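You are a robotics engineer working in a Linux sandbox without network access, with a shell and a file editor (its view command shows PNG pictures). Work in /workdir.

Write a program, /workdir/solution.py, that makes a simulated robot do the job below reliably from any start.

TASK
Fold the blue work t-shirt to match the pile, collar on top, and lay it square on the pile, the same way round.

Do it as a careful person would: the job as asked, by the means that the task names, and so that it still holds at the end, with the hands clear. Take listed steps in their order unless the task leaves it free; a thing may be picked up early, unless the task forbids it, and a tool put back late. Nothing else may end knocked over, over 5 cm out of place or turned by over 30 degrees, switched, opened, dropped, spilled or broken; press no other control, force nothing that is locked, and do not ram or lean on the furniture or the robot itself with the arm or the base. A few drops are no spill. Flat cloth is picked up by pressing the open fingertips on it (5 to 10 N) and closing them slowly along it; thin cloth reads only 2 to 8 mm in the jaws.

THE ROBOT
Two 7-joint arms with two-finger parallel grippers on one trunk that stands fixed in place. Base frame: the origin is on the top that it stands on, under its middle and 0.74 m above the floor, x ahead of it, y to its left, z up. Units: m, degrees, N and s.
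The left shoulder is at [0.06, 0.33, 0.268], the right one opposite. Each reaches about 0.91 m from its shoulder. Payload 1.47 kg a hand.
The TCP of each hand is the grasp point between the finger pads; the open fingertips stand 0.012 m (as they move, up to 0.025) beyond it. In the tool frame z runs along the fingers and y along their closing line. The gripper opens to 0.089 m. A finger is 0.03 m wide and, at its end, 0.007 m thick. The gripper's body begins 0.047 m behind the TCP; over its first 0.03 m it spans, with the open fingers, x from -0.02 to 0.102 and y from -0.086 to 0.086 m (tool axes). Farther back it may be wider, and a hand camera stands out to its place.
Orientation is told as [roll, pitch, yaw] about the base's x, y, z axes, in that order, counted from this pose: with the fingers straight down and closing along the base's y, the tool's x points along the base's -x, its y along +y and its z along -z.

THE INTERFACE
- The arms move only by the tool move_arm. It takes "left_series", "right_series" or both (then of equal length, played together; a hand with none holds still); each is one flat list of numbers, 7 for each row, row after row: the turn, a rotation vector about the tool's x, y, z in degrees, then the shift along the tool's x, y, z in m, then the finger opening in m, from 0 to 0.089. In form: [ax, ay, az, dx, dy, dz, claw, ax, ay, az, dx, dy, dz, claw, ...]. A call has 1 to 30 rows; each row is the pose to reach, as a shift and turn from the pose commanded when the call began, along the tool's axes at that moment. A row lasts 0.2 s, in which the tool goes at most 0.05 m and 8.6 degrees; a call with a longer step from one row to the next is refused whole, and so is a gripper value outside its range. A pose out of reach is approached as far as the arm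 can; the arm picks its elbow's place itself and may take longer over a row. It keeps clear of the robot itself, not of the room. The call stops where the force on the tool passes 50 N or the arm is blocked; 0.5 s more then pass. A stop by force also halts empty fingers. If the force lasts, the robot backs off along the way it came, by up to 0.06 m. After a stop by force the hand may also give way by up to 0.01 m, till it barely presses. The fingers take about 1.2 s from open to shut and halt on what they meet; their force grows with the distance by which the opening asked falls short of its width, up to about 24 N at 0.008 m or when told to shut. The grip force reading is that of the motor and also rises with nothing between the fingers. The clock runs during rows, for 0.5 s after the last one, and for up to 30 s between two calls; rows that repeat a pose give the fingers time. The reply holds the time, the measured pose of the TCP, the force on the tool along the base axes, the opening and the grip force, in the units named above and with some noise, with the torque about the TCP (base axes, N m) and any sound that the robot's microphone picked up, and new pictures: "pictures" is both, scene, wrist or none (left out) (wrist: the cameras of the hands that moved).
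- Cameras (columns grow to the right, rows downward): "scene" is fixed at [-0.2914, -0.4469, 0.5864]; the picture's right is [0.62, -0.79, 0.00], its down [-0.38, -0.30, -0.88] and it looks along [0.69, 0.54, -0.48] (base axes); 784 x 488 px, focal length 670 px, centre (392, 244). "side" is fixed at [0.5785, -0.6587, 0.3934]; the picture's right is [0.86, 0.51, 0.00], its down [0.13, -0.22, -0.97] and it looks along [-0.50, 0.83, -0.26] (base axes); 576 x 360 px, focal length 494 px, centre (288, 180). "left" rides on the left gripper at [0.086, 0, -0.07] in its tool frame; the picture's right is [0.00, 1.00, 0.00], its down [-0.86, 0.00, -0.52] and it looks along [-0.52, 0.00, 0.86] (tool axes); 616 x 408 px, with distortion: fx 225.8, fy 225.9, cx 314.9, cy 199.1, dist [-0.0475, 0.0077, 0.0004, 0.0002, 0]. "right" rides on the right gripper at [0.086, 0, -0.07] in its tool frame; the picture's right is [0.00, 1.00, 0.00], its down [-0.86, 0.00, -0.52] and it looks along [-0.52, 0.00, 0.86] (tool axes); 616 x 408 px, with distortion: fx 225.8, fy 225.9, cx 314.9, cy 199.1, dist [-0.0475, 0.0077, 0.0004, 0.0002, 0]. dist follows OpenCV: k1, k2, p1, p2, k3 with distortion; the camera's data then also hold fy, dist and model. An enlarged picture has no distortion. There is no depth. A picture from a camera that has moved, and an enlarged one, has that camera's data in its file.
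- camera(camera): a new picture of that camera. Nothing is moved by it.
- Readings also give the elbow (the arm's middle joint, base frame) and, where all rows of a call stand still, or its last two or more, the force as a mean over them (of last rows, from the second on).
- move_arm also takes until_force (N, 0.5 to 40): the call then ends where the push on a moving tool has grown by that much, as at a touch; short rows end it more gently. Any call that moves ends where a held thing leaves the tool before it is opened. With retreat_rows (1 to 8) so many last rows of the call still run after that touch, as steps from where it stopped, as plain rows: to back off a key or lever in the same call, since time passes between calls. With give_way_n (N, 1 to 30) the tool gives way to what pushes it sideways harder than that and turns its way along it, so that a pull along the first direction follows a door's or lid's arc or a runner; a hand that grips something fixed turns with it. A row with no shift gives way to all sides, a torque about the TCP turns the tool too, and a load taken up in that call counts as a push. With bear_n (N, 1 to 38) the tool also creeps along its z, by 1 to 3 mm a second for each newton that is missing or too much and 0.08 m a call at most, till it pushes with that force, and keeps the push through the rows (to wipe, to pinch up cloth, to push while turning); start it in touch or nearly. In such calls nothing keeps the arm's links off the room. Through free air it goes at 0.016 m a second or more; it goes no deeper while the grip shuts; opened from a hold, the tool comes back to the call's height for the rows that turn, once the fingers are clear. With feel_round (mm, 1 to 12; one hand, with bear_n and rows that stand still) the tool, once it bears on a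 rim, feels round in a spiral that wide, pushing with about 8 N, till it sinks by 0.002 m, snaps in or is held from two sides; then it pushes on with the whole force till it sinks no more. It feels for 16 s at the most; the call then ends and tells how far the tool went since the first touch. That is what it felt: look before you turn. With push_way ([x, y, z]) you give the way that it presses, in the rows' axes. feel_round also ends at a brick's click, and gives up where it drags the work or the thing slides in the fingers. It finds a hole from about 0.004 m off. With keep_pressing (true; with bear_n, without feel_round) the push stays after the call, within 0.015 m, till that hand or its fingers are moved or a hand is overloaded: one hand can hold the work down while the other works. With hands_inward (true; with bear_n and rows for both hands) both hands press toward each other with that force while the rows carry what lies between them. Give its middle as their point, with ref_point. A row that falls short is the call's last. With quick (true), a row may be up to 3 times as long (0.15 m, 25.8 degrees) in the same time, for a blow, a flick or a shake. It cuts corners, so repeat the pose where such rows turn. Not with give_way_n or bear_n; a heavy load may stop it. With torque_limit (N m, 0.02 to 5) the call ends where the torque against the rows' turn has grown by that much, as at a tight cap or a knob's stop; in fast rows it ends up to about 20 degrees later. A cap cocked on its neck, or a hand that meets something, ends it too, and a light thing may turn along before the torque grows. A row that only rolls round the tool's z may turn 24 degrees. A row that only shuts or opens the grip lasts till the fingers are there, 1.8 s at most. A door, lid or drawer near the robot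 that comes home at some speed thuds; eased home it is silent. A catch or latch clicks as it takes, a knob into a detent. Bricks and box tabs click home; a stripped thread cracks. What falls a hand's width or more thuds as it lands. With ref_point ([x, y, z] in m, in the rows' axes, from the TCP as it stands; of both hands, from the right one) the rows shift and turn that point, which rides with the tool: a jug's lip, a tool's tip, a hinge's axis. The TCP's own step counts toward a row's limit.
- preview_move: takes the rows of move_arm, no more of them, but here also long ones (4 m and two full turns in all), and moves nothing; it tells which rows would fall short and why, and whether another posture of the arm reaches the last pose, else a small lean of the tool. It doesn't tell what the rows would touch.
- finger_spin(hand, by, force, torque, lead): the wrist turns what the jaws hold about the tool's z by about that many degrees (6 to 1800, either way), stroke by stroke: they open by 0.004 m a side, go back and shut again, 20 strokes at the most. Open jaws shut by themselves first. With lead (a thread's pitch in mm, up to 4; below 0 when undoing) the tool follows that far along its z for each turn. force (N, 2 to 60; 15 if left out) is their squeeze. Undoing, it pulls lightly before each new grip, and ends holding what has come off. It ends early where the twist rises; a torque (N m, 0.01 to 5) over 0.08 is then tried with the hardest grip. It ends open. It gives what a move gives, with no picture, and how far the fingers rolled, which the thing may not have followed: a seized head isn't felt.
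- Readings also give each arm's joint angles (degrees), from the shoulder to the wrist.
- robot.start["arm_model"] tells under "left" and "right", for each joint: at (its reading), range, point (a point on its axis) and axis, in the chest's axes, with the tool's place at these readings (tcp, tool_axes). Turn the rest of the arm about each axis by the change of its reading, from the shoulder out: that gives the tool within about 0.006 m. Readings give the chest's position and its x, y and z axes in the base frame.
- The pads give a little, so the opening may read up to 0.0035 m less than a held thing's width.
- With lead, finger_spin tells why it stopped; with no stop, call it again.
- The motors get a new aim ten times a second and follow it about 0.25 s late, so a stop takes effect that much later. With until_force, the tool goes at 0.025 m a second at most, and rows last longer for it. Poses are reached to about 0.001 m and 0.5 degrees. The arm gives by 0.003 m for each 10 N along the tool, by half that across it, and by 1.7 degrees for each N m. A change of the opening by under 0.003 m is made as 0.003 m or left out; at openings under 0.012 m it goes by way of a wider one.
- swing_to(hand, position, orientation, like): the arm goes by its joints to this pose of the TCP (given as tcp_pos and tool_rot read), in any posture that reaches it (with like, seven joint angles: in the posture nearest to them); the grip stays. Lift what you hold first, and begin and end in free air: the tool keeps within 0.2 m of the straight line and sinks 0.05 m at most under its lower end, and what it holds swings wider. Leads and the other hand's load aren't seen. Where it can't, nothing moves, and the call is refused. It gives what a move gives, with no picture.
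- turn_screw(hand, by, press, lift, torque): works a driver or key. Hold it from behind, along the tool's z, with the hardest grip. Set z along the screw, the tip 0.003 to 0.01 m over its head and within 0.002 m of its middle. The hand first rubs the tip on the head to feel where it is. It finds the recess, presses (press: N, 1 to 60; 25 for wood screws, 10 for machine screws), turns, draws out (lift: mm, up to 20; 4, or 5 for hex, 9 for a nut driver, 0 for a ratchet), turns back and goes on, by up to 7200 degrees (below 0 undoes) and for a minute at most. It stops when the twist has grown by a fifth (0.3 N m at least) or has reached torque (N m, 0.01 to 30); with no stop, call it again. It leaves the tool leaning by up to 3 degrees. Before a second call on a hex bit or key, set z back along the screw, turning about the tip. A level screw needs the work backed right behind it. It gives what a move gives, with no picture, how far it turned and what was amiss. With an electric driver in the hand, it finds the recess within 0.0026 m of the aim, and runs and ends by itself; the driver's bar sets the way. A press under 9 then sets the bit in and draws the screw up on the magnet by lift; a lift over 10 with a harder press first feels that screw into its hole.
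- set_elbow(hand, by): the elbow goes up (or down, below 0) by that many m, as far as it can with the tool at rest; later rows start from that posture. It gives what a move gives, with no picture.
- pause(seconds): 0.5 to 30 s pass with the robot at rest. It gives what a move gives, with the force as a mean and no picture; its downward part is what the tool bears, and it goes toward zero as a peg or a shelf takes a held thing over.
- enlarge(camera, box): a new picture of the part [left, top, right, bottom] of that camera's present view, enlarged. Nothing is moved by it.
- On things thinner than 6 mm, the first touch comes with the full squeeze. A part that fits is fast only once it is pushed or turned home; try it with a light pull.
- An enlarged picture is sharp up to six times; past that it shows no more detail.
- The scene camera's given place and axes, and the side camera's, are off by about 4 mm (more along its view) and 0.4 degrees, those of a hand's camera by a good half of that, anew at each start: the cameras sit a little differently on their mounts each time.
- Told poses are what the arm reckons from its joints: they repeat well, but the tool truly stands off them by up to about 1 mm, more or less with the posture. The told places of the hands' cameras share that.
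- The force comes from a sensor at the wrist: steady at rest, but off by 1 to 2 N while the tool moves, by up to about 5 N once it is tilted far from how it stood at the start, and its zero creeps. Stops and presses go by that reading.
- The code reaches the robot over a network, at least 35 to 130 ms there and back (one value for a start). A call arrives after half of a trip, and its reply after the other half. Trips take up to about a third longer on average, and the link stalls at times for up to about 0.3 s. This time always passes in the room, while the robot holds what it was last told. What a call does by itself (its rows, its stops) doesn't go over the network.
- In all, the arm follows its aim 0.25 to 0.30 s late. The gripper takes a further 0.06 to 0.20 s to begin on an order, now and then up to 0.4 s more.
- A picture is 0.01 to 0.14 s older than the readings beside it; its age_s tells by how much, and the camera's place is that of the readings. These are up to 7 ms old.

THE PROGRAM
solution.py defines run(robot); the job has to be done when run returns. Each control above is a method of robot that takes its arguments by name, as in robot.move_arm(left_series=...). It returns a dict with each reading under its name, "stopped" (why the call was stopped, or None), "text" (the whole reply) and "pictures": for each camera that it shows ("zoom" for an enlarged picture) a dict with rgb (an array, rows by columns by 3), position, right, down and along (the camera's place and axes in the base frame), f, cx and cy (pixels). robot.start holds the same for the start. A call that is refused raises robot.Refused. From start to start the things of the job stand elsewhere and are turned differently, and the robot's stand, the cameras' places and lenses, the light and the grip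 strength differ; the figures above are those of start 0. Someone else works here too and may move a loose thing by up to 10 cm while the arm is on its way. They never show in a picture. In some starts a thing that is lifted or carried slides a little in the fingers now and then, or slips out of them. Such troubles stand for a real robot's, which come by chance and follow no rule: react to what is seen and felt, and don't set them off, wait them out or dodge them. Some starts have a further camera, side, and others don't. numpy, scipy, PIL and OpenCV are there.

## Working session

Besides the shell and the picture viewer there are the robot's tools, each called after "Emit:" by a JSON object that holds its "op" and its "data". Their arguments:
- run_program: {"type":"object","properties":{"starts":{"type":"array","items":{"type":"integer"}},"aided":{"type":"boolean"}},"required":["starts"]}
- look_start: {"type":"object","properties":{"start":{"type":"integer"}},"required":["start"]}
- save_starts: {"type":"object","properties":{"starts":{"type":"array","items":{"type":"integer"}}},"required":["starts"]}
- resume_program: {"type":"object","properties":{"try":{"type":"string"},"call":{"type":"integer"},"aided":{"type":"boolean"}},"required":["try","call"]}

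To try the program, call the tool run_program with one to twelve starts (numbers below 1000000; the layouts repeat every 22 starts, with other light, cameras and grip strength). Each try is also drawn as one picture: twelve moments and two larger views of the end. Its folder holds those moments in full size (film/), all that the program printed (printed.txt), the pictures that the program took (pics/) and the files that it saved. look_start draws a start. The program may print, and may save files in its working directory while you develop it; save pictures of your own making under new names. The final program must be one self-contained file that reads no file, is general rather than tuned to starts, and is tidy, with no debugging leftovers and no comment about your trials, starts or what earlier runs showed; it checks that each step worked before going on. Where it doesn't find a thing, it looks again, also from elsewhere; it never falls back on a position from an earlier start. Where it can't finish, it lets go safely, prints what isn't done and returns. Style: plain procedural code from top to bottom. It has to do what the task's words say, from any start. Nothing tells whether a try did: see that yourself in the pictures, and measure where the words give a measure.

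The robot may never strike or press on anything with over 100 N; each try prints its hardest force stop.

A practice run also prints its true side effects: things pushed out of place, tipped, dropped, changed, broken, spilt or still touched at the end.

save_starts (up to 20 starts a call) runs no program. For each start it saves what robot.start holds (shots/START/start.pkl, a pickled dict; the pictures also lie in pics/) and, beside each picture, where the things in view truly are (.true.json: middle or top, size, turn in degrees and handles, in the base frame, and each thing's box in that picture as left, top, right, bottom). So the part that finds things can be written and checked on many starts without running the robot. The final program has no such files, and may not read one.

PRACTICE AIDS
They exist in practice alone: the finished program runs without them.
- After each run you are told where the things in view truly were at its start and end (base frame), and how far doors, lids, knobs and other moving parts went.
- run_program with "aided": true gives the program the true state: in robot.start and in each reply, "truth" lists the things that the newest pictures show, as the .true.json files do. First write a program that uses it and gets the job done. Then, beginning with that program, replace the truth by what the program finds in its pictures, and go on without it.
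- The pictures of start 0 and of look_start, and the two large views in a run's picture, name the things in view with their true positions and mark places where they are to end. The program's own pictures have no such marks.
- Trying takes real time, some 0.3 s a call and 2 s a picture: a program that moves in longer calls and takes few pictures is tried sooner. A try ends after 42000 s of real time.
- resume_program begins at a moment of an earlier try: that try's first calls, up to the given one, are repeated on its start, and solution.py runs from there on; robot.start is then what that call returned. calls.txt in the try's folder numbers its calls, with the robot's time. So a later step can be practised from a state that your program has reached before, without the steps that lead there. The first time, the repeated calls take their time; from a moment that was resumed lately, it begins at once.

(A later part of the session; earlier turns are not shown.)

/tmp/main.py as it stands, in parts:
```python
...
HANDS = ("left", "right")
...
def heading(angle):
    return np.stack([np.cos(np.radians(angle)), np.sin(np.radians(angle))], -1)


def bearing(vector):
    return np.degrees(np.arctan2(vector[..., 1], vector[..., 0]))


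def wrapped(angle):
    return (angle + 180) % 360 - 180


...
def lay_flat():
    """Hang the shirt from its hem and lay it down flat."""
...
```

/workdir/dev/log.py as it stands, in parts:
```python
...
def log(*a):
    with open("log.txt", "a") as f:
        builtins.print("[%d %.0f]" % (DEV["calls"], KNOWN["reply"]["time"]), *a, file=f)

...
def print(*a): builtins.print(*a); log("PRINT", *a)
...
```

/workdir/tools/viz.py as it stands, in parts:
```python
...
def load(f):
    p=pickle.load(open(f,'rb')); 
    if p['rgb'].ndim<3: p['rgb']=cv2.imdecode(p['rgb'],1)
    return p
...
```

View /workdir/view/a.jpg

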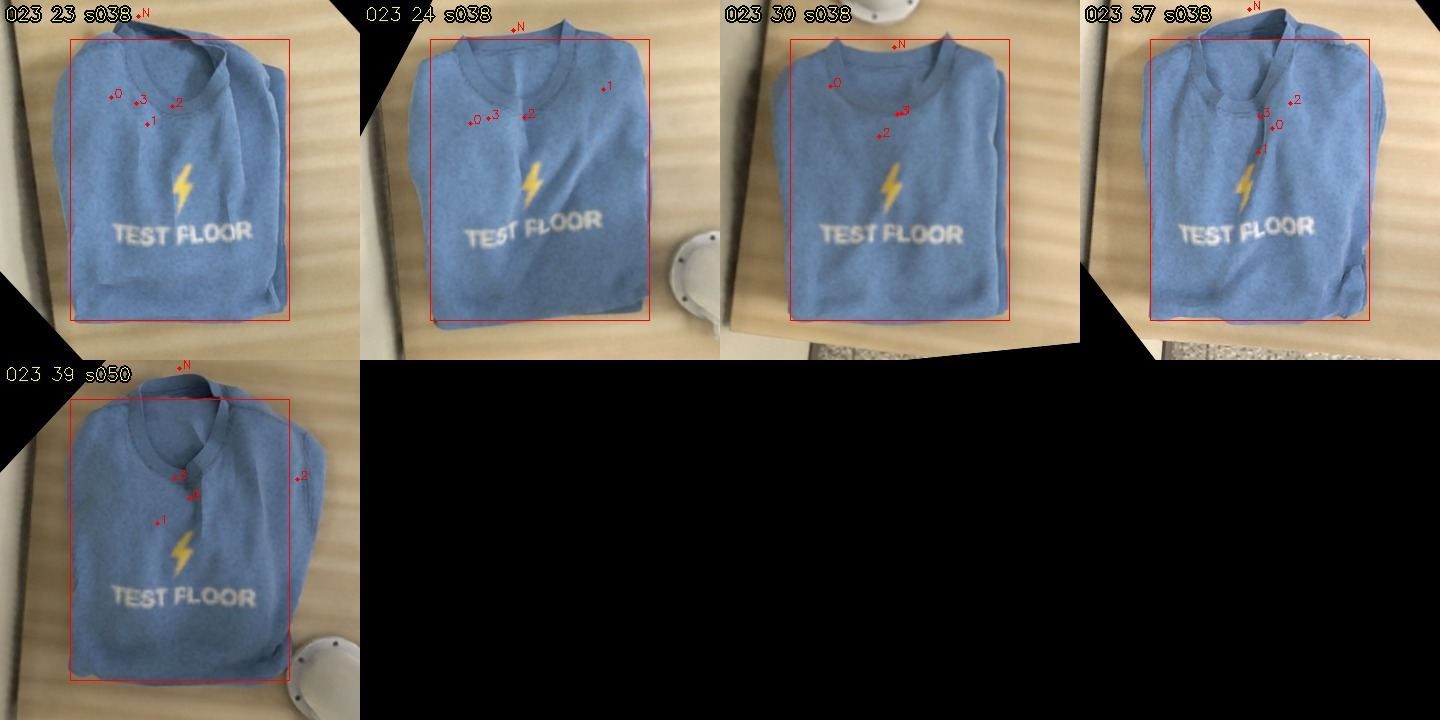

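View /workdir/view/b.jpg

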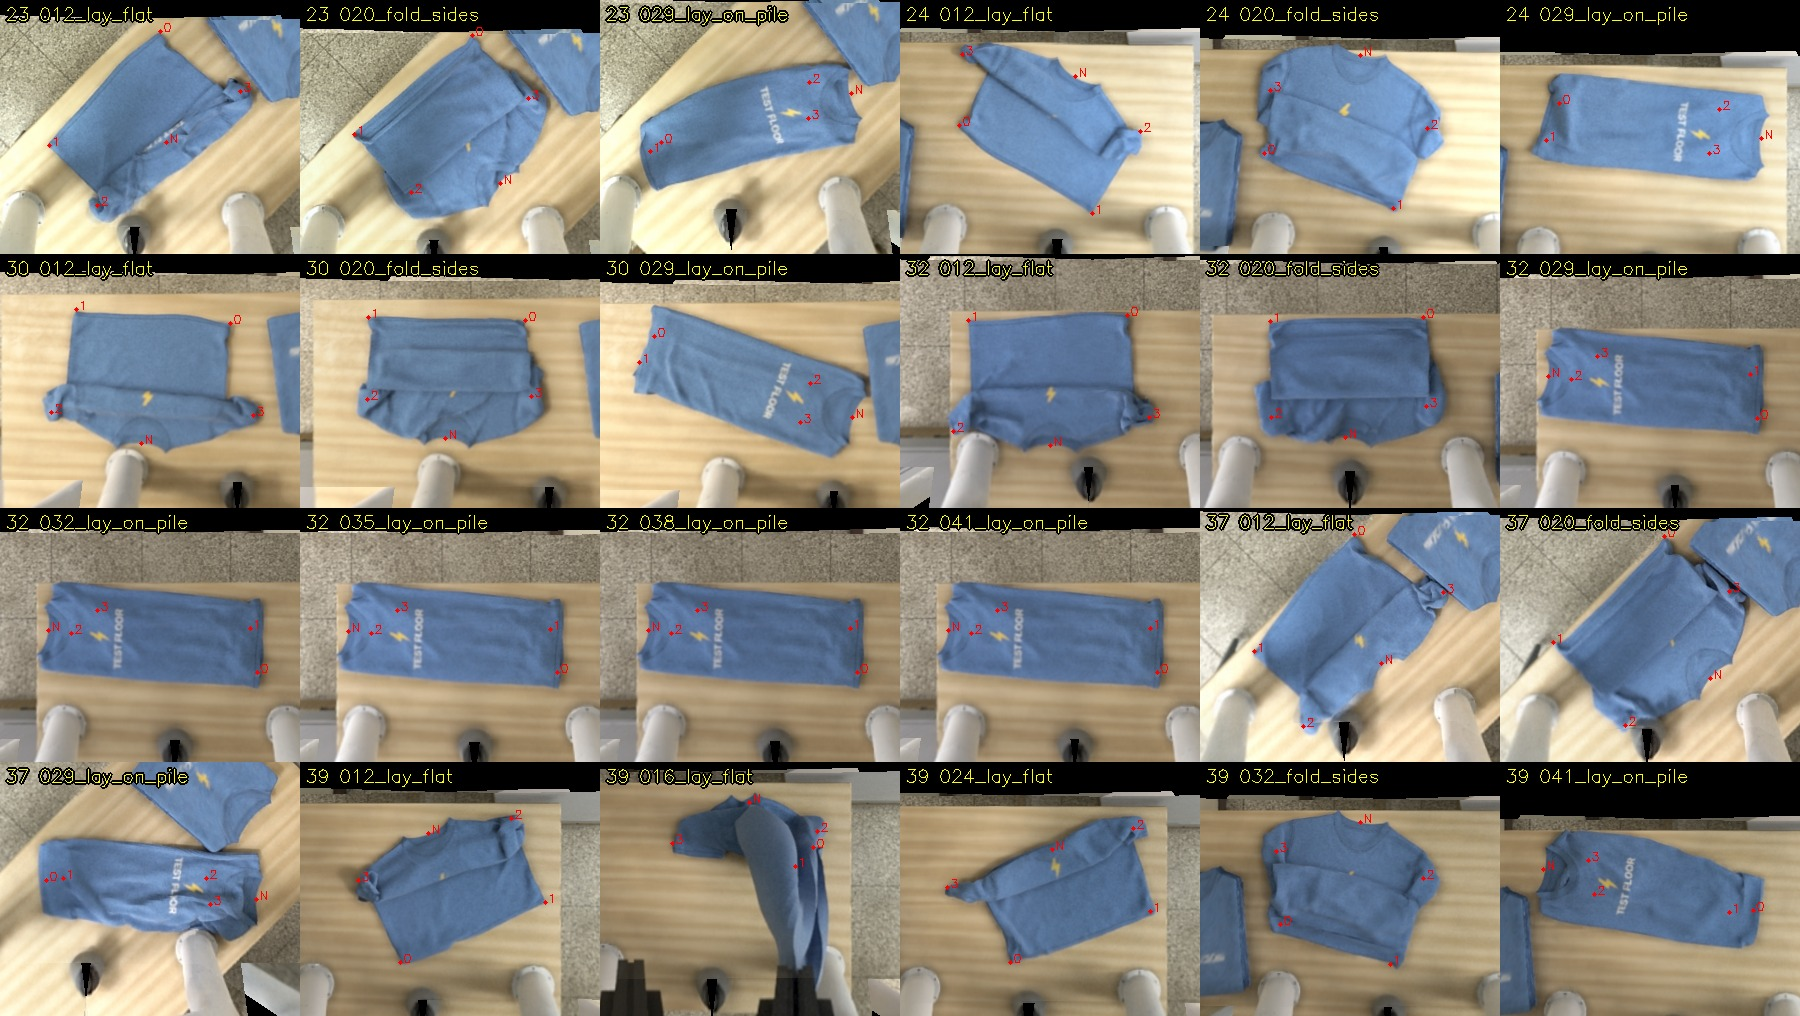

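View /workdir/view/c.jpg

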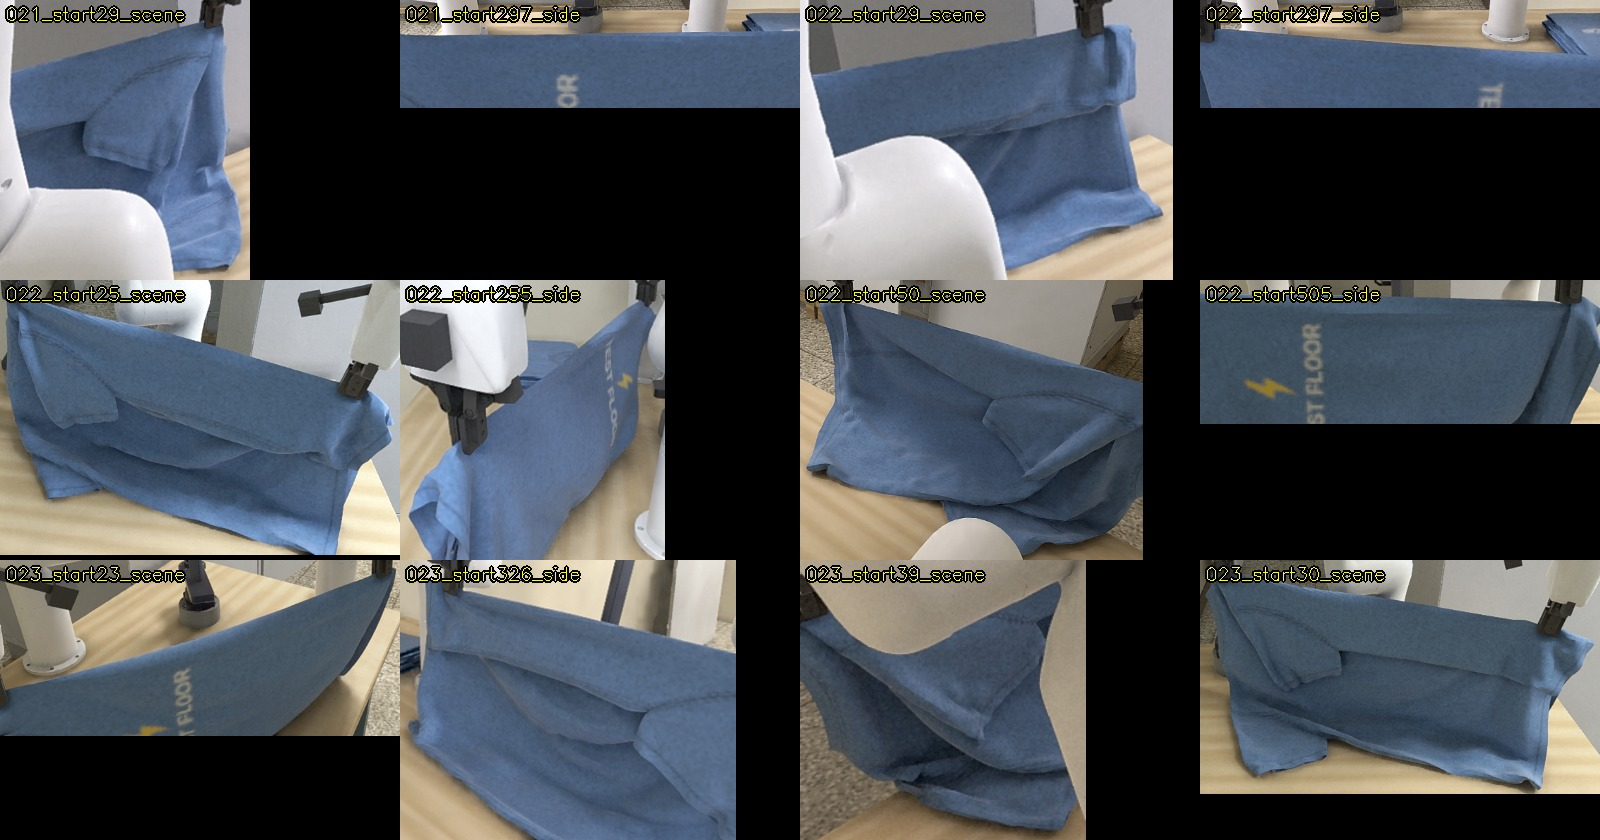

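```bash
cd /workdir && for d in runs/02[0-3]*; do echo "=== $(basename $d)"; awk '/== lay_flat/{s="P2"} /== fold_sides/{s="P3"} /== lay_on_pile/{s="P4"} /== open_hem/{s="P1"} /pinched|taut/{ if (s!="P1") print s, $0}' $d/log.txt | sed 's/\[[0-9]* [0-9]*\]//; s/  */ /g; s/\b0\././g' | cut -c1-130; done
```

```text
=== 020_start27
P2 pinched [.344 .2 .003] [ .548 -.15 .003] [2.4 3.5]
P3 pinched [.345 .178 .003] [ .12 -.071 .011] [3.2 3.5]
P4 pinched [ .242 -.009 .005] [.384 .096 .007] [10.8 10.5]
=== 020_start45
P2 pinched [.306 .222 .003] [ .588 -.076 .004] [2.5 4. ]
P3 pinched [ .113 -.083 .008] [.366 .142 .004] [3.7 5.3]
P4 pinched [.389 .013 .005] [ .242 -.083 .006] [7.1 6.8]
=== 020_start46
P2 pinched [.145 .046 .003] [ .303 -.328 .003] [2.6 1.9]
P3 pinched [.183 .009 .004] [ .529 -.077 .003] [3.5 3.5]
P4 pinched [.506 .065 .008] [.332 .08 .006] [7.7 5.8]
=== 020_start50
P2 pinched [.443 .325 .003] [ .473 -.076 .004] [3.6 3.3]
P3 pinched [.433 .137 .003] [.141 .166 .005] [3.6 2.6]
=== 020_start52
P2 pinched [.533 .439 .003] [.455 .036 .003] [3.3 3.6]
P3 pinched [.485 .153 .003] [.194 .186 .003] [4.5 4.5]
P4 pinched [.213 .363 .008] [.388 .331 .005] [6.9 7.2]
=== 020_start60
P2 pinched [.228 .239 .006] [ .541 -.021 .003] [2.8 4.1]
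P3 pinched [ .314 -.246 .004] [ .51 -.043 .003] [4.1 4.8]
=== 021_start22
P2 pinched [.428 .09 .003] [ .469 -.304 .003] [5.2 3.6]
P2 taut .401 -> .445 lean [35. 36.] w [3.2 3.2] dF [2.1 1.9]
P3 pinched [.45 .135 .003] [.141 .139 .003] [4. 3.6]
P3 taut .546 -> .577 lean [ 6. 13.] w [4. 3.6] dF [2.1 2.6]
P4 pinched [ .258 -.053 .005] [ .433 -.059 .006] [7.2 6.8]
P4 taut .165 -> .184 lean [50. 23.] w [6.8 6.4] dF [1.5 1.4]
=== 021_start27
P2 pinched [.347 .199 .003] [ .561 -.142 .004] [3.2 4.1]
P2 taut .408 -> .443 lean [38. 28.] w [2.7 4.1] dF [2.1 2.1]
P3 pinched [ .317 -.256 .003] [ .532 -.013 .004] [4.3 3.5]
P3 taut .545 -> .588 lean [24. 4.] w [4.1 3.5] dF [2.3 2.9]
P4 pinched [.373 .03 .011] [ .237 -.08 .007] [6.7 7.3]
P4 taut .168 -> .187 lean [86. 20.] w [5.9 6.7] dF [.7 1. ]
=== 021_start29
P2 pinched [.32 .303 .004] [ .137 -.064 .004] [2.9 2.9]
P2 taut .408 -> .444 lean [59. 43.] w [2.9 2.9] dF [1.9 2.2]
P3 pinched [.187 .029 .004] [ .538 -.042 .003] [4.4 4.4]
P3 taut .545 -> .586 lean [4. 4.] w [4. 4.] dF [1.9 2.2]
P4 pinched [.492 .096 .008] [.32 .098 .006] [8.1 6. ]
P4 taut .164 -> .182 lean [12. 83.] w [7.5 5.2] dF [2.5 2.7]
=== 021_start46
P2 pinched [.332 .274 .004] [ .121 -.078 .004] [3.2 . ]
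=== 021_start50
P2 pinched [.473 .331 .003] [ .477 -.086 .003] [4.3 3.3]
P2 taut .402 -> .446 lean [35. 36.] w [4. 2.6] dF [1. 1.1]
P3 pinched [.447 .136 .004] [.143 .097 .004] [4. 4.3]
P3 taut .545 -> .572 lean [ 6. 12.] w [4. 3.6] dF [2. 2.5]
P4 pinched [ .25 -.047 .005] [ .426 -.045 .006] [7.3 7.3]
P4 taut .166 -> .185 lean [44. 5.] w [6.3 6.9] dF [1.6 1.9]
=== 021_start60
P2 pinched [.223 .228 .006] [ .541 -.018 .003] [2.4 4.1]
P2 taut .401 -> .444 lean [36. 28.] w [2.4 4.1] dF [1.7 1.6]
=== 022_start22
P2 pinched [.405 .095 .003] [ .432 -.307 .003] [4. 3.2]
P2 taut .404 -> .434 lean [35. 36.] w [4.4 3.2] dF [2.6 2.9]
P3 pinched [ .144 -.137 .004] [ .441 -.119 .003] [3.6 4.4]
P3 taut .547 -> .564 lean [17. 3.] w [3.2 4. ] dF [2.4 1.6]
P4 pinched [ .426 -.145 .012] [ .264 -.142 .006] [6.8 6.8]
P4 taut .167 -> .187 lean [51. 8.] w [6.4 6.4] dF [.5 .8]
P4 pinched [.381 .24 .525] [ .07 -.502 .069] [88.8 6.8]
=== 022_start25
P2 pinched [.515 .454 .003] [.428 .058 .003] [2.3 2.3]
P2 taut .402 -> .441 lean [39. 46.] w [2.3 2.3] dF [2.8 2.7]
P3 pinched [.478 .112 .004] [.181 .143 .003] [2.7 3. ]
P3 taut .546 -> .572 lean [20. 14.] w [2.3 3. ] dF [2.5 2.5]
P4 pinched [.279 .317 .007] [.442 .255 .004] [7.2 4.9]
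P4 taut .167 -> .186 lean [16. 14.] w [6.8 4.9] dF [.5 .4]
P4 pinched [.382 .24 .525] [ .244 -.172 .066] [88.9 4.2]
=== 022_start27
P2 pinched [.321 .192 .003] [ .529 -.15 .004] [2.4 4.1]
P2 taut .401 -> .433 lean [38. 28.] w [2.4 4.1] dF [1.8 2.1]
P3 pinched [ .306 -.256 .005] [ .514 -.008 .006] [4.3 4.3]
P3 taut .543 -> .560 lean [31. 5.] w [4.1 4.1] dF [2.1 2.1]
P4 pinched [.45 .061 .014] [ .326 -.04 .006] [6.5 7.3]
P4 taut .169 -> .188 lean [89. 5.] w [5.9 6.7] dF [1.1 1.6]
P4 pinched [.381 .24 .524] [ .405 -.485 .067] [88.8 3.2]
=== 022_start29
P2 pinched [.335 .291 .003] [ .18 -.088 .004] [2.3 2.9]
P2 taut .404 -> .444 lean [59. 44.] w [2.3 2.9] dF [3. 2.6]
P3 pinched [.609 .2 .002] [.275 .281 .004] [3.6 4.4]
P3 taut .542 -> .565 lean [ 2. 10.] w [3.6 4. ] dF [2.3 1.8]
P4 pinched [.322 .047 .004] [.482 .021 .013] [4.4 6. ]
P4 pinched [.315 .024 .004] [.476 .001 .012] [6.8 8.1]
P4 taut .168 -> .183 lean [19. 87.] w [6.8 7.5] dF [2.2 1.7]
P4 pinched [.333 .498 .064] [ .382 -.24 .525] [ 4.8 88.8]
=== 022_start50
P2 pinched [.423 .333 .003] [ .45 -.079 .003] [4. 2.3]
P2 taut .400 -> .443 lean [35. 36.] w [4. 2.3] dF [2.5 2.2]
P3 pinched [.441 .136 .004] [.142 .149 .004] [3.3 4. ]
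P3 taut .546 -> .591 lean [ 6. 13.] w [2.6 3.6] dF [2.8 2.1]
P4 pinched [ .277 -.065 .01 ] [ .438 -.055 .006] [3.6 7.6]
P4 pinched [ .278 -.038 .009] [ .442 -.028 .006] [5.6 9.2]
P4 taut .165 -> .184 lean [48. 6.] w [5.6 8.3] dF [.4 .8]
P4 pinched [.381 .24 .525] [ .08 -.483 .069] [88.8 3.6]
=== 022_start60
P2 pinched [.219 .233 .006] [ .535 -.027 .003] [3.2 3.6]
P2 taut .401 -> .431 lean [36. 28.] w [3.2 3.6] dF [2.6 2.2]
P3 pinched [ .487 -.028 .008] [ .225 -.244 .005] [4.1 4.3]
P3 taut .545 -> .566 lean [50. 18.] w [3.6 4.1] dF [2. 2.]
P4 pinched [.215 .016 .011] [.35 .114 .006] [7.1 7.6]
P4 taut .165 -> .184 lean [42. 6.] w [6.9 6.9] dF [.5 .3]
P4 pinched [.381 .24 .526] [ .362 -.345 .065] [88.8 6.4]
=== 023_start23
P2 pinched [.267 .221 .004] [ .559 -.069 .003] [2.4 3.6]
P2 taut .401 -> .440 lean [38. 35.] w [2.4 3.6] dF [2.4 3. ]
P3 pinched [.364 .124 .003] [ .123 -.087 .008] [2.8 4. ]
P3 taut .534 -> .593 lean [5. 8.] w [2.8 3.6] dF [.7 1. ]
P4 pinched [ .203 -.035 .007] [.342 .005 .007] [4. 6.8]
P4 taut .145 -> .162 lean [66. 20.] w [3.6 6.4] dF [2.6 2.2]
=== 023_start24
P2 pinched [.361 .255 .003] [ .134 -.093 .004] [2.7 2.1]
P2 taut .403 -> .447 lean [59. 43.] w [2.7 2.1] dF [1.9 1.6]
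P3 pinched [.214 .033 .006] [ .53 -.039 .002] [4.4 4. ]
P3 taut .532 -> .579 lean [5. 3.] w [4. 3.6] dF [2.1 2.3]
P4 pinched [.497 .009 .005] [.358 .026 .011] [7.1 6.3]
P4 taut .149 -> .168 lean [10. 69.] w [7.1 5.7] dF [1.1 1.4]
=== 023_start30
P2 pinched [.501 .455 .003] [.469 .053 .003] [3.6 2.8]
P2 taut .403 -> .443 lean [39. 45.] w [3.6 2.8] dF [2.2 2.3]
P3 pinched [.472 .176 .003] [.185 .179 .003] [3.6 3.6]
P3 taut .536 -> .581 lean [19. 13.] w [3.6 3.2] dF [3.1 3.3]
P4 pinched [.28 .302 .006] [.419 .253 .007] [6.4 7.2]
P4 taut .138 -> .158 lean [27. 12.] w [6.4 6.8] dF [.9 1.4]
=== 023_start32
P2 pinched [.434 .329 .003] [ .449 -.089 .004] [3.5 3.5]
P2 taut .402 -> .446 lean [35. 37.] w [3.5 2.4] dF [1.9 1.7]
P3 pinched [.123 .132 .008] [.42 .128 .003] [4.3 3.2]
P3 taut .535 -> .571 lean [15. 10.] w [4.1 3.2] dF [2.1 2.5]
P4 pinched [.391 .052 .014] [.255 .067 .007] [5.1 7.6]
=== 023_start37
P2 pinched [.229 .239 .006] [ .541 -.029 .003] [3.2 3.6]
P2 taut .402 -> .437 lean [37. 27.] w [3.2 3.6] dF [1.8 2.6]
P3 pinched [ .464 -.012 .004] [ .291 -.261 .005] [4.9 4. ]
P3 taut .535 -> .576 lean [12. 17.] w [2. 4.] dF [2.5 2.9]
P4 pinched [ .191 -.146 .014] [ .323 -.162 .004] [6.5 4. ]
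P4 taut .140 -> .159 lean [65. 13.] w [5.9 4. ] dF [.9 .6]
=== 023_start39
P2 pinched [.163 .04 .003] [ .325 -.332 .003] [2.1 2.9]
P2 pinched [.185 .024 .003] [ .311 -.334 .003] [3.2 3.2]
P2 taut .401 -> .418 lean [59. 49.] w [3.6 2.5] dF [1.9 2.2]
P3 pinched [.567 .222 .003] [.283 .273 .003] [4.4 4. ]
P3 taut .536 -> .578 lean [2. 7.] w [4.4 2.5] dF [2.6 2.7]
P4 pinched [.351 .052 .006] [.495 .023 .011] [6.1 4.4]
P4 taut .153 -> .171 lean [17. 88.] w [5.1 4. ] dF [1.9 2.6]
```

```bash
cd /workdir && python3 tools/strips.py '021*,022*,023*'; cat tools/off.py; cat > tools/p2dir.py <<'E'
exec(open('/workdir/tools/off.py').read())
num=lambda s:np.array(re.findall(r'-?\d+\.?\d*',s),float)
for d in sorted(sum([glob.glob('runs/'+a) for a in sys.argv[1].split(',')],[])):
    L=open(d+'/log.txt').read(); m=re.search(r'== lay_flat.*?pinched([^\n]*)',L,re.S)
    if not m: continue
    v=num(m.group(1)); pin=v[:6].reshape(2,3); t=re.search(r'== lay_flat.*?taut[^\n]*w (\[[^\]]*\])',L,re.S)
    for i,h in enumerate(HANDS):
        fs=sorted(glob.glob(d+'/s*_lay_flat_%s.pkl'%h))
        if not fs: continue
        p=viz.load(fs[0]); tr=[t for t in p['truth'] or [] if t['name'].startswith('blue')]
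        line=bearing(pin[0]-pin[1]); 
        if not tr: continue
        C=np.array(tr[0]['own_corners'])[:2,:2]; c=C[np.linalg.norm(C-pin[i,:2],axis=1).argmin()]
        out=heading(line)*(1-2*i); N=np.array(tr[0]['neck'][:2]); dn=heading(line+90); dn=dn*np.sign(dn@(c-N))
        ang=abs(wrapped(2*(bearing(np.array(p['right']))-bearing(out+dn))))/2
        print(d[5:],h[0],'close-vs-diagonal %2d'%ang,'corner side %2d hem %2d'%(1000*(c-pin[i,:2])@out,1000*(c-pin[i,:2])@dn),'w',v[6+i],num(t.group(1))[i] if t else '')
E
python3 tools/p2dir.py '019*,02*' | sort -k4,4n
```

```text
stations [-0.39  -0.33  -0.22  -0.112  0.     0.1    0.16 ]
021_22 laid [130 131 127 125 128 135 130] pinch  77 w 6.8 
       held [149 160 150 151 147 146 141] pinch  97 w 7.2 
021_27 held [133 136 141 140 140 146 147] pinch  89 w 7.3 
       laid [158 151 140 134 130 126 121] pinch  85 w 6.7 
021_29 laid [115 112 129 133 136 138 135] pinch  79 w 8.1 
       held [144 149 152 150 146 143 138] pinch  92 w 6.0 
021_50 laid [123 115 108 118 118 119 113] pinch  68 w 7.3 
       held [150 146 155 157 157 158 154] pinch 107 w 7.3 
022_22 held [101 115 121 129 135 143 143] pinch  87 w 6.8 
       laid [ 63 120 128 132 132 130 130] pinch  74 w 6.8 
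022_25 held [ 99 110 114 114 118 118 112] pinch  63 w 4.9 THIN
       laid [175 169 159 156 159 160 155] pinch 111 w 7.2 
022_27 held [  0 112 120 120 121 129 131] pinch  79 w 7.3 
       laid [  0 143 136 141 141 140 139] pinch  80 w 6.5 
022_29 held [122 123 125 124 125 130 129] pinch  85 w 4.4 THIN
       laid [109 119 131 137 137 137 134] pinch  76 w 6.0 
022_50 laid [ 49  97 110 136 139 135 129] pinch  84 w 7.6 
       held [120 128 127 127 130 136 136] pinch  76 w 3.6 THIN
022_60 held [120 118 117 113 115 124 128] pinch  78 w 7.6 
       laid [ 30 138 136 135 134 132 129] pinch  88 w 7.1 
023_23 laid [ 64  97 124 132 129 121 106] pinch  71 w 6.8 
       held [117 114 117 117 124 134 139] pinch  72 w 4.0 THIN
023_24 laid [119 132 134 133 135 138 137] pinch  74 w 7.1 
       held [132 135 131 128 126 125 122] pinch  65 w 6.3 
023_30 held [108 114 118 120 122 129 131] pinch  59 w 7.2 
       laid [156 139 141 139 137 132 130] pinch  87 w 6.4 
023_32 laid [125 123 122 122 117 111 107] pinch  63 w 7.6 
       held [126 128 137 145 146 156 160] pinch  72 w 5.1 THIN
023_37 held [ 85  98 108 113 111  87 117] pinch  56 w 4.0 THIN
       laid [ 94 135 137 137 138 121 131] pinch  76 w 6.5 
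023_39 held [103 119 128 129 131 139 140] pinch  70 w 6.1 
       laid [102 107 128 142 149 142 136] pinch  76 w 4.4 THIN
import sys,time,pickle,os,glob; sys.path.insert(0,'/workdir/tools')
os.environ['OPENBLAS_NUM_THREADS']='1'; os.environ['OMP_NUM_THREADS']='1'
import viz
exec(''.join(open(f).read() for f in sorted(glob.glob('/workdir/src/*.py'))))
np.set_printoptions(linewidth=200,suppress=True,precision=3)
class _R:
    class Refused(Exception): pass
def start(s=0):
    r=_R(); r.start=pickle.load(open(f'/workdir/shots/{s%22}/start.pkl','rb')); begin(r)
def pics(d,pat): return [viz.load(f) for f in sorted(glob.glob(f'/workdir/runs/{d}/{pat}.pkl'))]
def surveyed(d):
    start(int(d.split('start')[1])); P=pics(d,'s00[1-4]_survey*')
    KNOWN['table']=find_table(P)[0]; KNOWN['space']=find_space(P); KNOWN['pile']=find_pile(P)[0]; return P
020_start46 l close-vs-diagonal  0 corner side 21 hem 23 w 2.6 
020_start50 l close-vs-diagonal  0 corner side 32 hem 27 w 3.6 
020_start50 r close-vs-diagonal  0 corner side 15 hem  8 w 3.3 
020_start52 r close-vs-diagonal  0 corner side 38 hem 24 w 3.6 
021_start22 r close-vs-diagonal  0 corner side 32 hem 17 w 3.6 3.2
021_start29 l close-vs-diagonal  0 corner side 14 hem 17 w 2.9 2.9
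021_start46 l close-vs-diagonal  0 corner side 20 hem 26 w 3.2 
021_start50 l close-vs-diagonal  0 corner side 30 hem 16 w 4.3 4.0
021_start50 r close-vs-diagonal  0 corner side 10 hem 27 w 3.3 2.6
022_start22 r close-vs-diagonal  0 corner side 27 hem 29 w 3.2 3.2
022_start25 r close-vs-diagonal  0 corner side 24 hem 24 w 2.3 2.3
022_start29 l close-vs-diagonal  0 corner side 28 hem 24 w 2.3 2.3
022_start50 l close-vs-diagonal  0 corner side 33 hem 29 w 4.0 4.0
022_start50 r close-vs-diagonal  0 corner side 29 hem 26 w 2.3 2.3
023_start24 l close-vs-diagonal  0 corner side 29 hem 21 w 2.7 2.7
023_start30 r close-vs-diagonal  0 corner side 31 hem 26 w 2.8 2.8
023_start32 l close-vs-diagonal  0 corner side 30 hem 27 w 3.5 3.5
023_start32 r close-vs-diagonal  0 corner side 29 hem 22 w 3.5 2.4
023_start39 l close-vs-diagonal  0 corner side 36 hem 22 w 2.1 4.0
022_start22 l close-vs-diagonal  2 corner side 36 hem 18 w 4.0 4.4
021_start22 l close-vs-diagonal  3 corner side 35 hem 13 w 5.2 3.2
023_start24 r close-vs-diagonal 86 corner side 31 hem 23 w 2.1 2.1
023_start37 l close-vs-diagonal 87 corner side 19 hem 25 w 3.2 3.2
020_start46 r close-vs-diagonal 88 corner side 32 hem 14 w 1.9 
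020_start60 l close-vs-diagonal 88 corner side 26 hem 28 w 2.8 
021_start29 r close-vs-diagonal 88 corner side 27 hem 28 w 2.9 2.9
021_start46 r close-vs-diagonal 88 corner side 29 hem 23 w 0.0 
022_start60 l close-vs-diagonal 88 corner side 23 hem 24 w 3.2 3.2
023_start23 l close-vs-diagonal 88 corner side 28 hem 17 w 2.4 2.4
023_start39 r close-vs-diagonal 88 corner side 28 hem 29 w 2.9 6.1
020_start27 l close-vs-diagonal 89 corner side 28 hem 21 w 2.4 
020_start27 r close-vs-diagonal 89 corner side 29 hem 23 w 3.5 
020_start45 l close-vs-diagonal 89 corner side 35 hem 19 w 2.5 
020_start45 r close-vs-diagonal 89 corner side 33 hem 26 w 4.0 
020_start52 l close-vs-diagonal 89 corner side 21 hem 24 w 3.3 
020_start60 r close-vs-diagonal 89 corner side 26 hem 37 w 4.1 
021_start27 l close-vs-diagonal 89 corner side 30 hem 23 w 3.2 2.7
021_start27 r close-vs-diagonal 89 corner side 30 hem 23 w 4.1 4.1
021_start60 l close-vs-diagonal 89 corner side 27 hem 26 w 2.4 2.4
021_start60 r close-vs-diagonal 89 corner side 22 hem 31 w 4.1 4.1
022_start25 l close-vs-diagonal 89 corner side 24 hem 24 w 2.3 2.3
022_start27 l close-vs-diagonal 89 corner side 29 hem 26 w 2.4 2.4
022_start27 r close-vs-diagonal 89 corner side 28 hem 23 w 4.1 4.1
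022_start29 r close-vs-diagonal 89 corner side 29 hem 25 w 2.9 2.9
022_start60 r close-vs-diagonal 89 corner side 35 hem 24 w 3.6 3.6
023_start23 r close-vs-diagonal 89 corner side 36 hem 23 w 3.6 3.6
023_start30 l close-vs-diagonal 89 corner side 27 hem 33 w 3.6 3.6
023_start37 r close-vs-diagonal 89 corner side 32 hem 26 w 3.6 3.6
```

```bash
cd /workdir && cat tools/plantest.py; cat tools/fake.py; cat tools/viz.py; cat dev/x_dry.py; grep -n "0.433\|0.435" /tmp/src_021/e_route.py -A2; cp -r src /tmp/src_023
```

```text
exec(open('/workdir/tools/off.py').read())
TR=pickle.load(open('dev/truth.pkl','rb')); start(0)
TA=dict(A=(.138,-.187,90),B=(.303,-.173,135),b=(.236,-.17,135),C=(.26,.185,90),D=(.238,.11,90))
LAY={0:('A',.188,-.59,87),6:('A',.192,-.576,84),10:('A',.142,-.569,91),1:('B',.596,-.427,127),5:('B',.547,-.457,142),9:('B',.641,-.33,134),11:('B',.582,-.392,129),12:('B',.559,-.438,128),15:('b',.558,-.352,140),16:('b',.528,-.394,124),18:('B',.578,-.427,131),19:('B',.563,-.407,139),21:('B',.54,-.445,123),
2:('C',.234,.57,-94),7:('C',.22,.58,-90),17:('C',.26,.58,-87),3:('D',.36,-.25,96),4:('D',.36,-.254,90),8:('D',.35,-.26,99),13:('D',.36,-.25,83),14:('D',.36,-.23,87),20:('D',.35,-.24,98)}
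def setup(s):
    k,x,y,a=LAY[s]; KNOWN['table']=np.array(TA[k],float); KNOWN['pile']=np.array([x,y,wrapped(a+90)],float)
    KNOWN['space']=find_space(pics('015_start%d'%dict(A=0,B=5,b=16,C=2,D=3)[k],'s00[1-4]_*'))
NAMES=sum([[h+n for n in ['tip']*3+['level']+['twist']*2+['lean']*3+['lim%d'%i for i in range(1,8)]+['reg']*2+['low%d'%i for i in range(23)]+['edge%d'%i for i in range(4,23)]+['stand%d'%i for i in range(4,23)]+['self%d'%i for i in range(11,23)]] for h in 'LR'],[])+['stretch']+['cross%d'%i for i in range(23)]
def balls_of(i,q):
    pl,tu,_,_=arm_chain(i,q); return pl[:,RIDES_ON]+np.einsum('nbij,bj->nbi',tu[:,RIDES_ON],KNOWN['arms'][i]['balls'])
def fine(run): return np.concatenate([run[:-1]+t*np.diff(run,axis=0) for t in (0,.25,.5,.75,1)])
def gap(a,ra,b,rb): return (np.linalg.norm(a[:,:,None]-b[:,None],axis=-1)-ra[:,None]-rb).min()
def room_gap(run):
    T=KNOWN['table']; p=to_frame(T,KNOWN['pile'][:2]); su=np.sign(p[0]); sv=np.sign(heading(KNOWN['pile'][2])@heading(T[2]+90))
    r=RADII; w=[];c=[]; BB=[]; st=[]
    for i in (0,1):
        b3=balls_of(i,fine(run)[:,i]); BB.append(b3); b=to_frame(T,b3)*[su,sv]; st+=[gap(b3[:,4:],r[4:],STAND_BALLS[None,:,:3],STAND_BALLS[:,3]),gap(b3[:,11:],r[11:],b3[:,:5],r[:5])]
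        w.append((.62-b[...,0]-r).min()); c.append((np.hypot(np.maximum(b[...,0]+.4,0),np.maximum(.38-b[...,1],0))-r).min())
    return round(min(w),3),round(min(c),3),'body',round(min(st),3),'arms',round(gap(BB[0],r,BB[1],r),3)
def real(run):
    out=[run[0].copy()]
    for a,b in zip(run,run[1:]):
        Q=np.repeat(out[-1][None],4,0)
        for i in (0,1):
            _,_,tp,tl=arm_chain(i,np.array([a[i],b[i]])); q=out[-1][i]; S=Slerp([0,1],Rotation.from_matrix(tl))
            for k,t in enumerate((.25,.5,.75,1)):
                T=S(t).as_matrix(); P=tp[0]+t*(tp[1]-tp[0])
                for _ in range(2):
                    pl,tu,tip,tool=[x[0] for x in arm_chain(i,q[None])]; ax=np.einsum('kij,kj->ki',tu,KNOWN['arms'][i]['axis'])
                    J=np.c_[np.cross(ax,tip-pl),ax].T; q=q+np.degrees(J.T@np.linalg.solve(J@J.T+1e-4*np.eye(6),np.r_[P-tip,Rotation.from_matrix(T@tool.T).as_rotvec()]))
                Q[k,i]=q
        out+=list(Q)
    return np.array(out)[::4]
def realinfo(run):
    r=real(run); return 'dq %d hard %.1f'%(np.abs(r-run).max(),crowding(r,0))+' '+' '.join(x if isinstance(x,str) else '%.3f'%x for x in room_gap(r))
if 'IDLE' in os.environ: IDLE=int(os.environ['IDLE'])
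def report(name,routes,verbose=False,sw=((0,0),)):
    t=time.process_time(); routes=[(p,l,(tag,l,p)) for p,l,tag in routes]; P=ranked(routes,4,sw); tag,al,price=P[0]['tag']; legs={k:P[0][k] for k in al}
    run=np.concatenate(list(legs.values())); aims=np.concatenate(list(al.values())); F=faults(run,aims,1)**2
    top=sorted([(F[:,j].sum(),NAMES[j],F[:,j].argmax()) for j in range(F.shape[1])])[::-1][:5]
    err=max(np.linalg.norm(held_point(*arm_chain(i,run[:,i])[2:])-aims[:,i,:3],axis=1)[aims[:,i,5]>=100].max() for i in (0,1))
    fac=wrapped(aims[2,:,3]-bearing(aims[2,0,:2]-aims[2,1,:2])).round()
    lean=[int(np.degrees(np.arcsin(arm_chain(i,run[2:3,i])[3][0,2,0]))) for i in (0,1)]
    print(' ',name,'n=%d %.1fs'%(len(routes),time.process_time()-t),[round(p['cost']) for p in P],'price %.0f'%price,str(tag),'fac',fac,'lean',lean,'err %.3f hard %.1f'%(err,crowding(run,0)),'room',*room_gap(run),' '.join('%s@%d:%.0f'%(n,k,v) for v,n,k in top if v>1))
    W=[way_up(legs[k][0]) for k in ('hover','away')]
    print('     REAL',realinfo(run),'| out',realinfo(W[0][::-1]),'| back',realinfo(W[1]))
    if verbose:
        for w in W: G=faults(w,np.zeros((len(w),2,10)),2)**2; print(np.c_[w[:,0],w[:,1],G.sum(1)].round().astype(int),[NAMES[j] for j in np.argsort(-G.max(0))[:4]])
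    if verbose: print(np.c_[run[:,0],run[:,1],F.sum(1)].round().astype(int))
    return tag,legs
if __name__=='__main__':
  for s in map(int,sys.argv[2].split(',')):
    setup(s); print(s,LAY[s]); w=sys.argv[1]; v='v' in w
    oc=np.array(TR[s]['blue work t-shirt'][s]['own_corners'])[2:,:2]; ends=left_first(oc+(oc[::-1]-oc)*.04)
    R=sleeve_routes(ends,180 if abs(KNOWN['pile'][2])>90 else 0); f1=report('P1',R,v,[(0, 0), (30, 30), (-30, -30)])[0] if '1' in w else R[0][2]
    R=hem_routes(hands_at(f1,.02,.435),0 if heading(KNOWN['pile'][2])[0]<0 else 180)
    f2=report('P2',R,v)[0] if '2' in w else R[0][2]
    if not set(w)&set('34'): continue
    R=strip_routes([from_frame(f2,[(.05,k*.135),(.345,k*.135)]) for k in (-1,1)])
    onward = {strip: pile_plans(moved(strip,(-.04,0)), [2], 1)[0]['cost'] for strip in {tuple(tag) for _, _, tag in R}}
    print('   strips',*[(np.round(k,3).tolist(),round([p for p,_,t in R if tuple(t)==k][0]),round(c)) for k,c in onward.items()])
    f3=report('P3',[(p+onward[tuple(t)],l,t) for p,l,t in R],v)[0] if '3' in w else min(R,key=lambda r:r[0]+onward[tuple(r[2])])[2]
    if '4' in w:
        near = np.linalg.norm(KNOWN["shoulders"] - KNOWN["pile"][:2], axis=1).argmin()
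        report('P4',[e for early in (0,2,3) for e in pile_routes(moved(f3,(-.04,0)),early)],v,[(0,0),95*np.eye(2)[near]])
# kinematic stand-in for the robot: checks that the program runs through
import sys,os,pickle; sys.path[:0]=['/workdir','/workdir/tools']
os.environ['OPENBLAS_NUM_THREADS']='1'
import viz, numpy as np, solution as S
from scipy.spatial.transform import Rotation
s=int(sys.argv[1]); os.makedirs('/tmp/fake',exist_ok=True); os.chdir('/tmp/fake'); os.system('rm -f *')
class R:
    class Refused(Exception): pass
    start=pickle.load(open(f'/workdir/shots/{s}/start.pkl','rb')); r=dict(start)
    def swing_to(o,hand,position,orientation,like):
        o.r.update({hand+'_tcp_pos':position,hand+'_tool_rot':orientation,hand+'_joint angles':like}); return dict(o.r)
    def move_arm(o,**a):
        for i,h in enumerate(S.HANDS):
            if h+'_series' in a:
                rows=np.reshape(a[h+'_series'],(-1,7)); assert len(rows)<=30
                assert np.linalg.norm(np.diff(np.r_[[[0,0,0]],rows[:,3:6]],axis=0),axis=1).max()<.05
                p,A=S.pose_now(i); o.r[h+'_tcp_pos']=p+A@rows[-1,3:6]
                o.r[h+'_tool_rot']=Rotation.from_matrix(A@Rotation.from_rotvec(rows[-1,:3],degrees=True).as_matrix()*[-1,1,-1]).as_euler('xyz',degrees=True)
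                q=S.readings('joint angles')[i]
                for row in rows:
                    T=A@Rotation.from_rotvec(row[:3],degrees=True).as_matrix(); P=p+A@row[3:6]+S.FINGERTIP*T[:,2]
                    for _ in range(4):
                        pl,tu,tip,tool=[x[0] for x in S.arm_chain(i,q[None])]; ax=np.einsum('kij,kj->ki',tu,S.KNOWN['arms'][i]['axis'])
                        J=np.c_[np.cross(ax,tip-pl),ax].T; q=q+np.degrees(J.T@np.linalg.solve(J@J.T+1e-4*np.eye(6),np.r_[P-tip,Rotation.from_matrix(T@tool.T).as_rotvec()]))
                o.r[h+'_joint angles']=q
                o.r[h+'_gripper_width']=max(rows[-1,6],.007)
        return dict(o.r)
    def camera(o,camera,box=None): return {'pictures':{camera:viz.load(f'/workdir/runs/005_start{s}/top_{camera}.pkl') if camera in S.HANDS else o.start['pictures'][camera]}}
    enlarge=camera
    def pause(o,seconds): return dict(o.r)
    def preview_move(o,**a): return {'text':'every row is in reach'}
S.run(R()); print(open('log.txt').read())
import pickle, numpy as np, cv2, glob
def load(f):
    p=pickle.load(open(f,'rb')); 
    if p['rgb'].ndim<3: p['rgb']=cv2.imdecode(p['rgb'],1)
    return p
def project(p,P):
    d=np.asarray(P)-p['position']; z=d@p['along']; x=(d@p['right'])/np.maximum(z,1e-6); y=(d@p['down'])/np.maximum(z,1e-6)
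    bad=(z<=0.01)|(x*x+y*y>4)
    if 'dist' in p:
        k1,k2,p1,p2,k3=p['dist']; r=np.minimum(x*x+y*y,9); g=1+k1*r+k2*r*r+k3*r**3
        x,y=x*g+2*p1*x*y+p2*(r+2*x*x), y*g+p1*(r+2*y*y)+2*p2*x*y
    u=p['cx']+p['f']*x; v=p['cy']+p.get('fy',p['f'])*y
    return np.where(bad,-1e4,u),np.where(bad,-1e4,v)
def ortho(p,x0=-0.45,x1=1.0,y0=-0.9,y1=0.9,res=0.004,z=0.0,grid=0.1):
    X,Y=np.meshgrid(np.arange(x1,x0,-res),np.arange(y1,y0,-res),indexing='ij')
    u,v=project(p,np.stack([X,Y,np.full_like(X,z)],-1))
    im=cv2.remap(p['rgb'],(u-.5).astype('f4'),(v-.5).astype('f4'),cv2.INTER_CUBIC)
    if grid:
        for x in np.arange(np.ceil(x0/grid)*grid,x1,grid):
            for y in np.arange(np.ceil(y0/grid)*grid,y1,grid):
                cv2.circle(im,(int(round((y1-y)/res)),int(round((x1-x)/res))),2 if abs(x)<1e-6 or abs(y)<1e-6 else 1,(255,0,0),-1)
    return im
def tile(ims,n,f):
    h=max(i.shape[0] for i in ims); w=max(i.shape[1] for i in ims)
    ims=[np.pad(i,((0,h-i.shape[0]),(0,w-i.shape[1]),(0,0))) for i in ims]
    while len(ims)%n: ims.append(np.zeros_like(ims[0]))
    cv2.imwrite(f,np.vstack([np.hstack(ims[i:i+n]) for i in range(0,len(ims),n)])[...,::-1],[1,92])
def label(im,t):
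    im=np.ascontiguousarray(im); cv2.putText(im,str(t),(5,20),0,.6,(0,0,0),4); cv2.putText(im,str(t),(5,20),0,.6,(255,255,0),1); return im
def marks(p,im=None,s=1):
    im=p['rgb'].copy() if im is None else im
    for t in p.get('truth') or []:
        if t['name'].startswith('blue'):
            for k,P in enumerate(t['own_corners']+[t['neck']]):
                u,v=project(p,np.array(P)); c=(int(u*s),int(v*s))
                cv2.circle(im,c,3,(255,0,0),-1); cv2.putText(im,'0123N'[k],(c[0]+4,c[1]),0,.5,(255,0,0),1)
    return im

def experiment(robot):
    begin(robot); survey(); measure_pile()
    side = HANDS[np.linalg.norm(KNOWN["pile"][:2] - KNOWN["shoulders"], axis=1).argmin()]
    call("enlarge", camera=side, box=[135, 0, 495, 240])
    rest()
    def tryit(plans):
        for c, legs, tag in plans[:2]:
            try:
                travel(legs["hover"][0])
                log(" hover dq", np.abs(readings("joint angles") - legs["hover"][0]).max(1))
                if shortfall(np.concatenate(list(legs.values())[1:]), (0, 1)) < .008: break
            except robot.Refused: pass
        return legs, tag
    cloth = find_shirt(hand_pictures(), 0.012); ends = left_first(far_ends(cloth))
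    _, (_, f1) = tryit(ranked(sleeve_routes(ends))); rest()
    _, f2 = tryit(ranked(hem_routes(hands_at(f1, .02, .435), 0 if heading(KNOWN["pile"][2])[0] < 0 else 180))); rest()
    routes = strip_routes([from_frame(f2, [(.06, k * .135), (.36, k * .135)]) for k in (-1, 1)])
    onward = {strip: ranked(pile_routes(crease_of(strip, 0.03), 2), 1)[0][0] for strip in {tuple(tag) for _, _, tag in routes}}
    _, f3 = tryit(ranked([(price + onward[tuple(tag)], legs, tag) for price, legs, tag in routes])); rest()
    legs, tag = tryit(ranked([each for early in range(4) for each in pile_routes(crease_of(f3, .03), early)]))
    follow(legs["lift"]); snap("far"); follow(legs["lay"][:2]); snap("mid"); follow(legs["lay"][2:]); snap("end"); follow(legs["away"]); rest()
```

```bash
cd /workdir && for d in runs/019* runs/02*; do echo "$(basename $d) $(awk '/== lay_on_pile/{s=1} s&&/plans|shortfall|pack off/{printf "%s |", $0}' $d/log.txt | sed 's/\[[0-9]* [0-9]*\]//g; s/  */ /g' | cut -c1-200)"; done; cat tools/p4plan.py
```

```text
019_start27 
019_start45 
019_start46 
019_start50 
019_start52 
019_start60 
020_start27  plans 12 11.8s [35, 36, 36, 42, 42] 0 | shortfall 0.0 | pack off [0.002 0.018] 1.971574498657958 |
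020_start45  plans 12 12.4s [21, 37, 45, 72, 88] 0 | shortfall 0.0 | pack off [0.002 0.016] -1.291978287181422 |
020_start46  plans 12 12.4s [38, 40, 41, 42, 47] 2 | shortfall 0.0 | pack off [0.011 0.021] 11.261121958548017 |
020_start50  plans 12 11.0s [26, 35, 39, 46, 57] 0 | legs, early = approach(pile_plans(crease, (0, 2, 3), 5), cloth) |
020_start52  plans 12 13.9s [55, 57, 71, 72, 79] 0 | shortfall 0.0 | pack off [0. 0.003] 1.6683575668443495 |
020_start60 
021_start22  plans 12 18.9s [49, 56, 64, 69, 71] 0 | shortfall 0.009 | shortfall 0.006 | pack off [ 0.002 -0.004] 0.5730463274736906 |
021_start27  plans 12 15.4s [48, 51, 64, 67, 72] 0 | shortfall 0.0 | pack off [0.001 0.018] -0.35749267805331897 |
021_start29  plans 12 20.6s [40, 41, 43, 45, 60] 2 | shortfall 0.0 | pack off [0.01 0.013] 8.862223941627093 |
021_start46 
021_start50  plans 12 17.2s [20, 25, 34, 38, 42] 0 | shortfall 0.0 | pack off [0.005 0.009] 0.37569033115696016 |
021_start60 
022_start22  plans 6 14.6s [14, 30, 39, 1238, 1501] 0 | shortfall 0.0 | pack off [0.006 0.008] 1.617942456820316 | plans 2 1.2s [8, 8] 357.3396223863891 |
022_start25  plans 6 12.7s [10, 25, 26, 34, 41] 0 | shortfall 0.0 | pack off [ 0.005 -0.001] 1.060242730483111 | plans 2 1.4s [1, 1] -175.11695885349297 |
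022_start27  plans 6 13.2s [26, 27, 42, 43, 51] 0 | shortfall 0.0 | pack off [0.004 0.012] 1.5143538971519206 | plans 2 0.7s [0, 0] -128.21145898332378 |
022_start29  plans 6 13.0s [35, 36, 40, 60, 326] 2 | shortfall 0.0 | plans 6 13.6s [36, 36, 41, 62, 329] 2 | shortfall 0.0 | pack off [0.016 0.009] 11.103994871566044 | plans 2 0.9s [0, 0] 181.42113615040427 |
022_start50  plans 6 13.1s [21, 21, 37, 38, 46] 0 | shortfall 0.0 | plans 6 9.7s [16, 16, 33, 40, 41] 0 | shortfall 0.0 | pack off [0.02 0.003] -3.1179449402345654 | plans 2 1.2s [9, 9] 174.02050209834 |
022_start60  plans 6 14.3s [6, 6, 22, 22, 30] 0 | shortfall 0.0 | pack off [0.008 0.012] 2.3167035613903124 | plans 2 0.7s [0, 0] -146.80067649393968 |
023_start23  plans 6 10.1s [12, 16, 29, 32, 37] 0 | shortfall 0.0 | pack off [ 0.006 -0.003] 0.558850211150542 |
023_start24  plans 6 9.3s [39, 39, 47, 47, 2992] 3 | shortfall 0.0 | pack off [0.013 0.029] 10.971838879468038 |
023_start30  plans 12 14.3s [11, 12, 27, 28, 35] 0 | shortfall 0.0 | pack off [0.003 0.004] 0.9256129032002605 |
023_start32  plans 6 11.5s [74, 85, 105, 470, 1253] 0 | shortfall 0.078 | shortfall 0.087 | shortfall 0.086 | shortfall 0.1 | plans 6 12.9s [477, 483, 1030, 1361, 1455] 3 | shortfall 0.043 | shortfall 0.195 | pla
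023_start37  plans 6 10.4s [7, 11, 23, 25, 33] 0 | shortfall 0.0 | pack off [0.011 0.01 ] 5.402007781150303 |
023_start39  plans 6 15.3s [32, 36, 42, 289, 300] 0 | shortfall 0.0 | pack off [ 0.004 -0.008] -1.7672319450099963 |
exec(open('tools/replan.py').read())
for s in sys.argv[1:]:
  P=replan('022_start'+s,'lay_on_pile'); p=P[0]; run=np.concatenate([p[k] for k in p['aims']]); aims=np.concatenate(list(p['aims'].values()))
  F=faults(run,aims,1)**2; top=sorted([(F[:,j].sum(),NAMES[j],F[:,j].argmax()) for j in range(F.shape[1])])[::-1][:5]
  print(s,[round(q['cost']) for q in P],p['tag'],realinfo(run),' '.join('%s@%d:%.0f'%(n,k,v) for v,n,k in top if v>1))
  for i in (0,1): print('   ',np.degrees(np.arcsin(arm_chain(i,run[:,i])[3][:,2,0])).round().astype(int))
```

```bash
cd /workdir && python3 tools/packs.py '020*46,021*29,022*29,022*22,022*27,022*60,022*25,019*' 360 1 1
```

```text
(no output)
```

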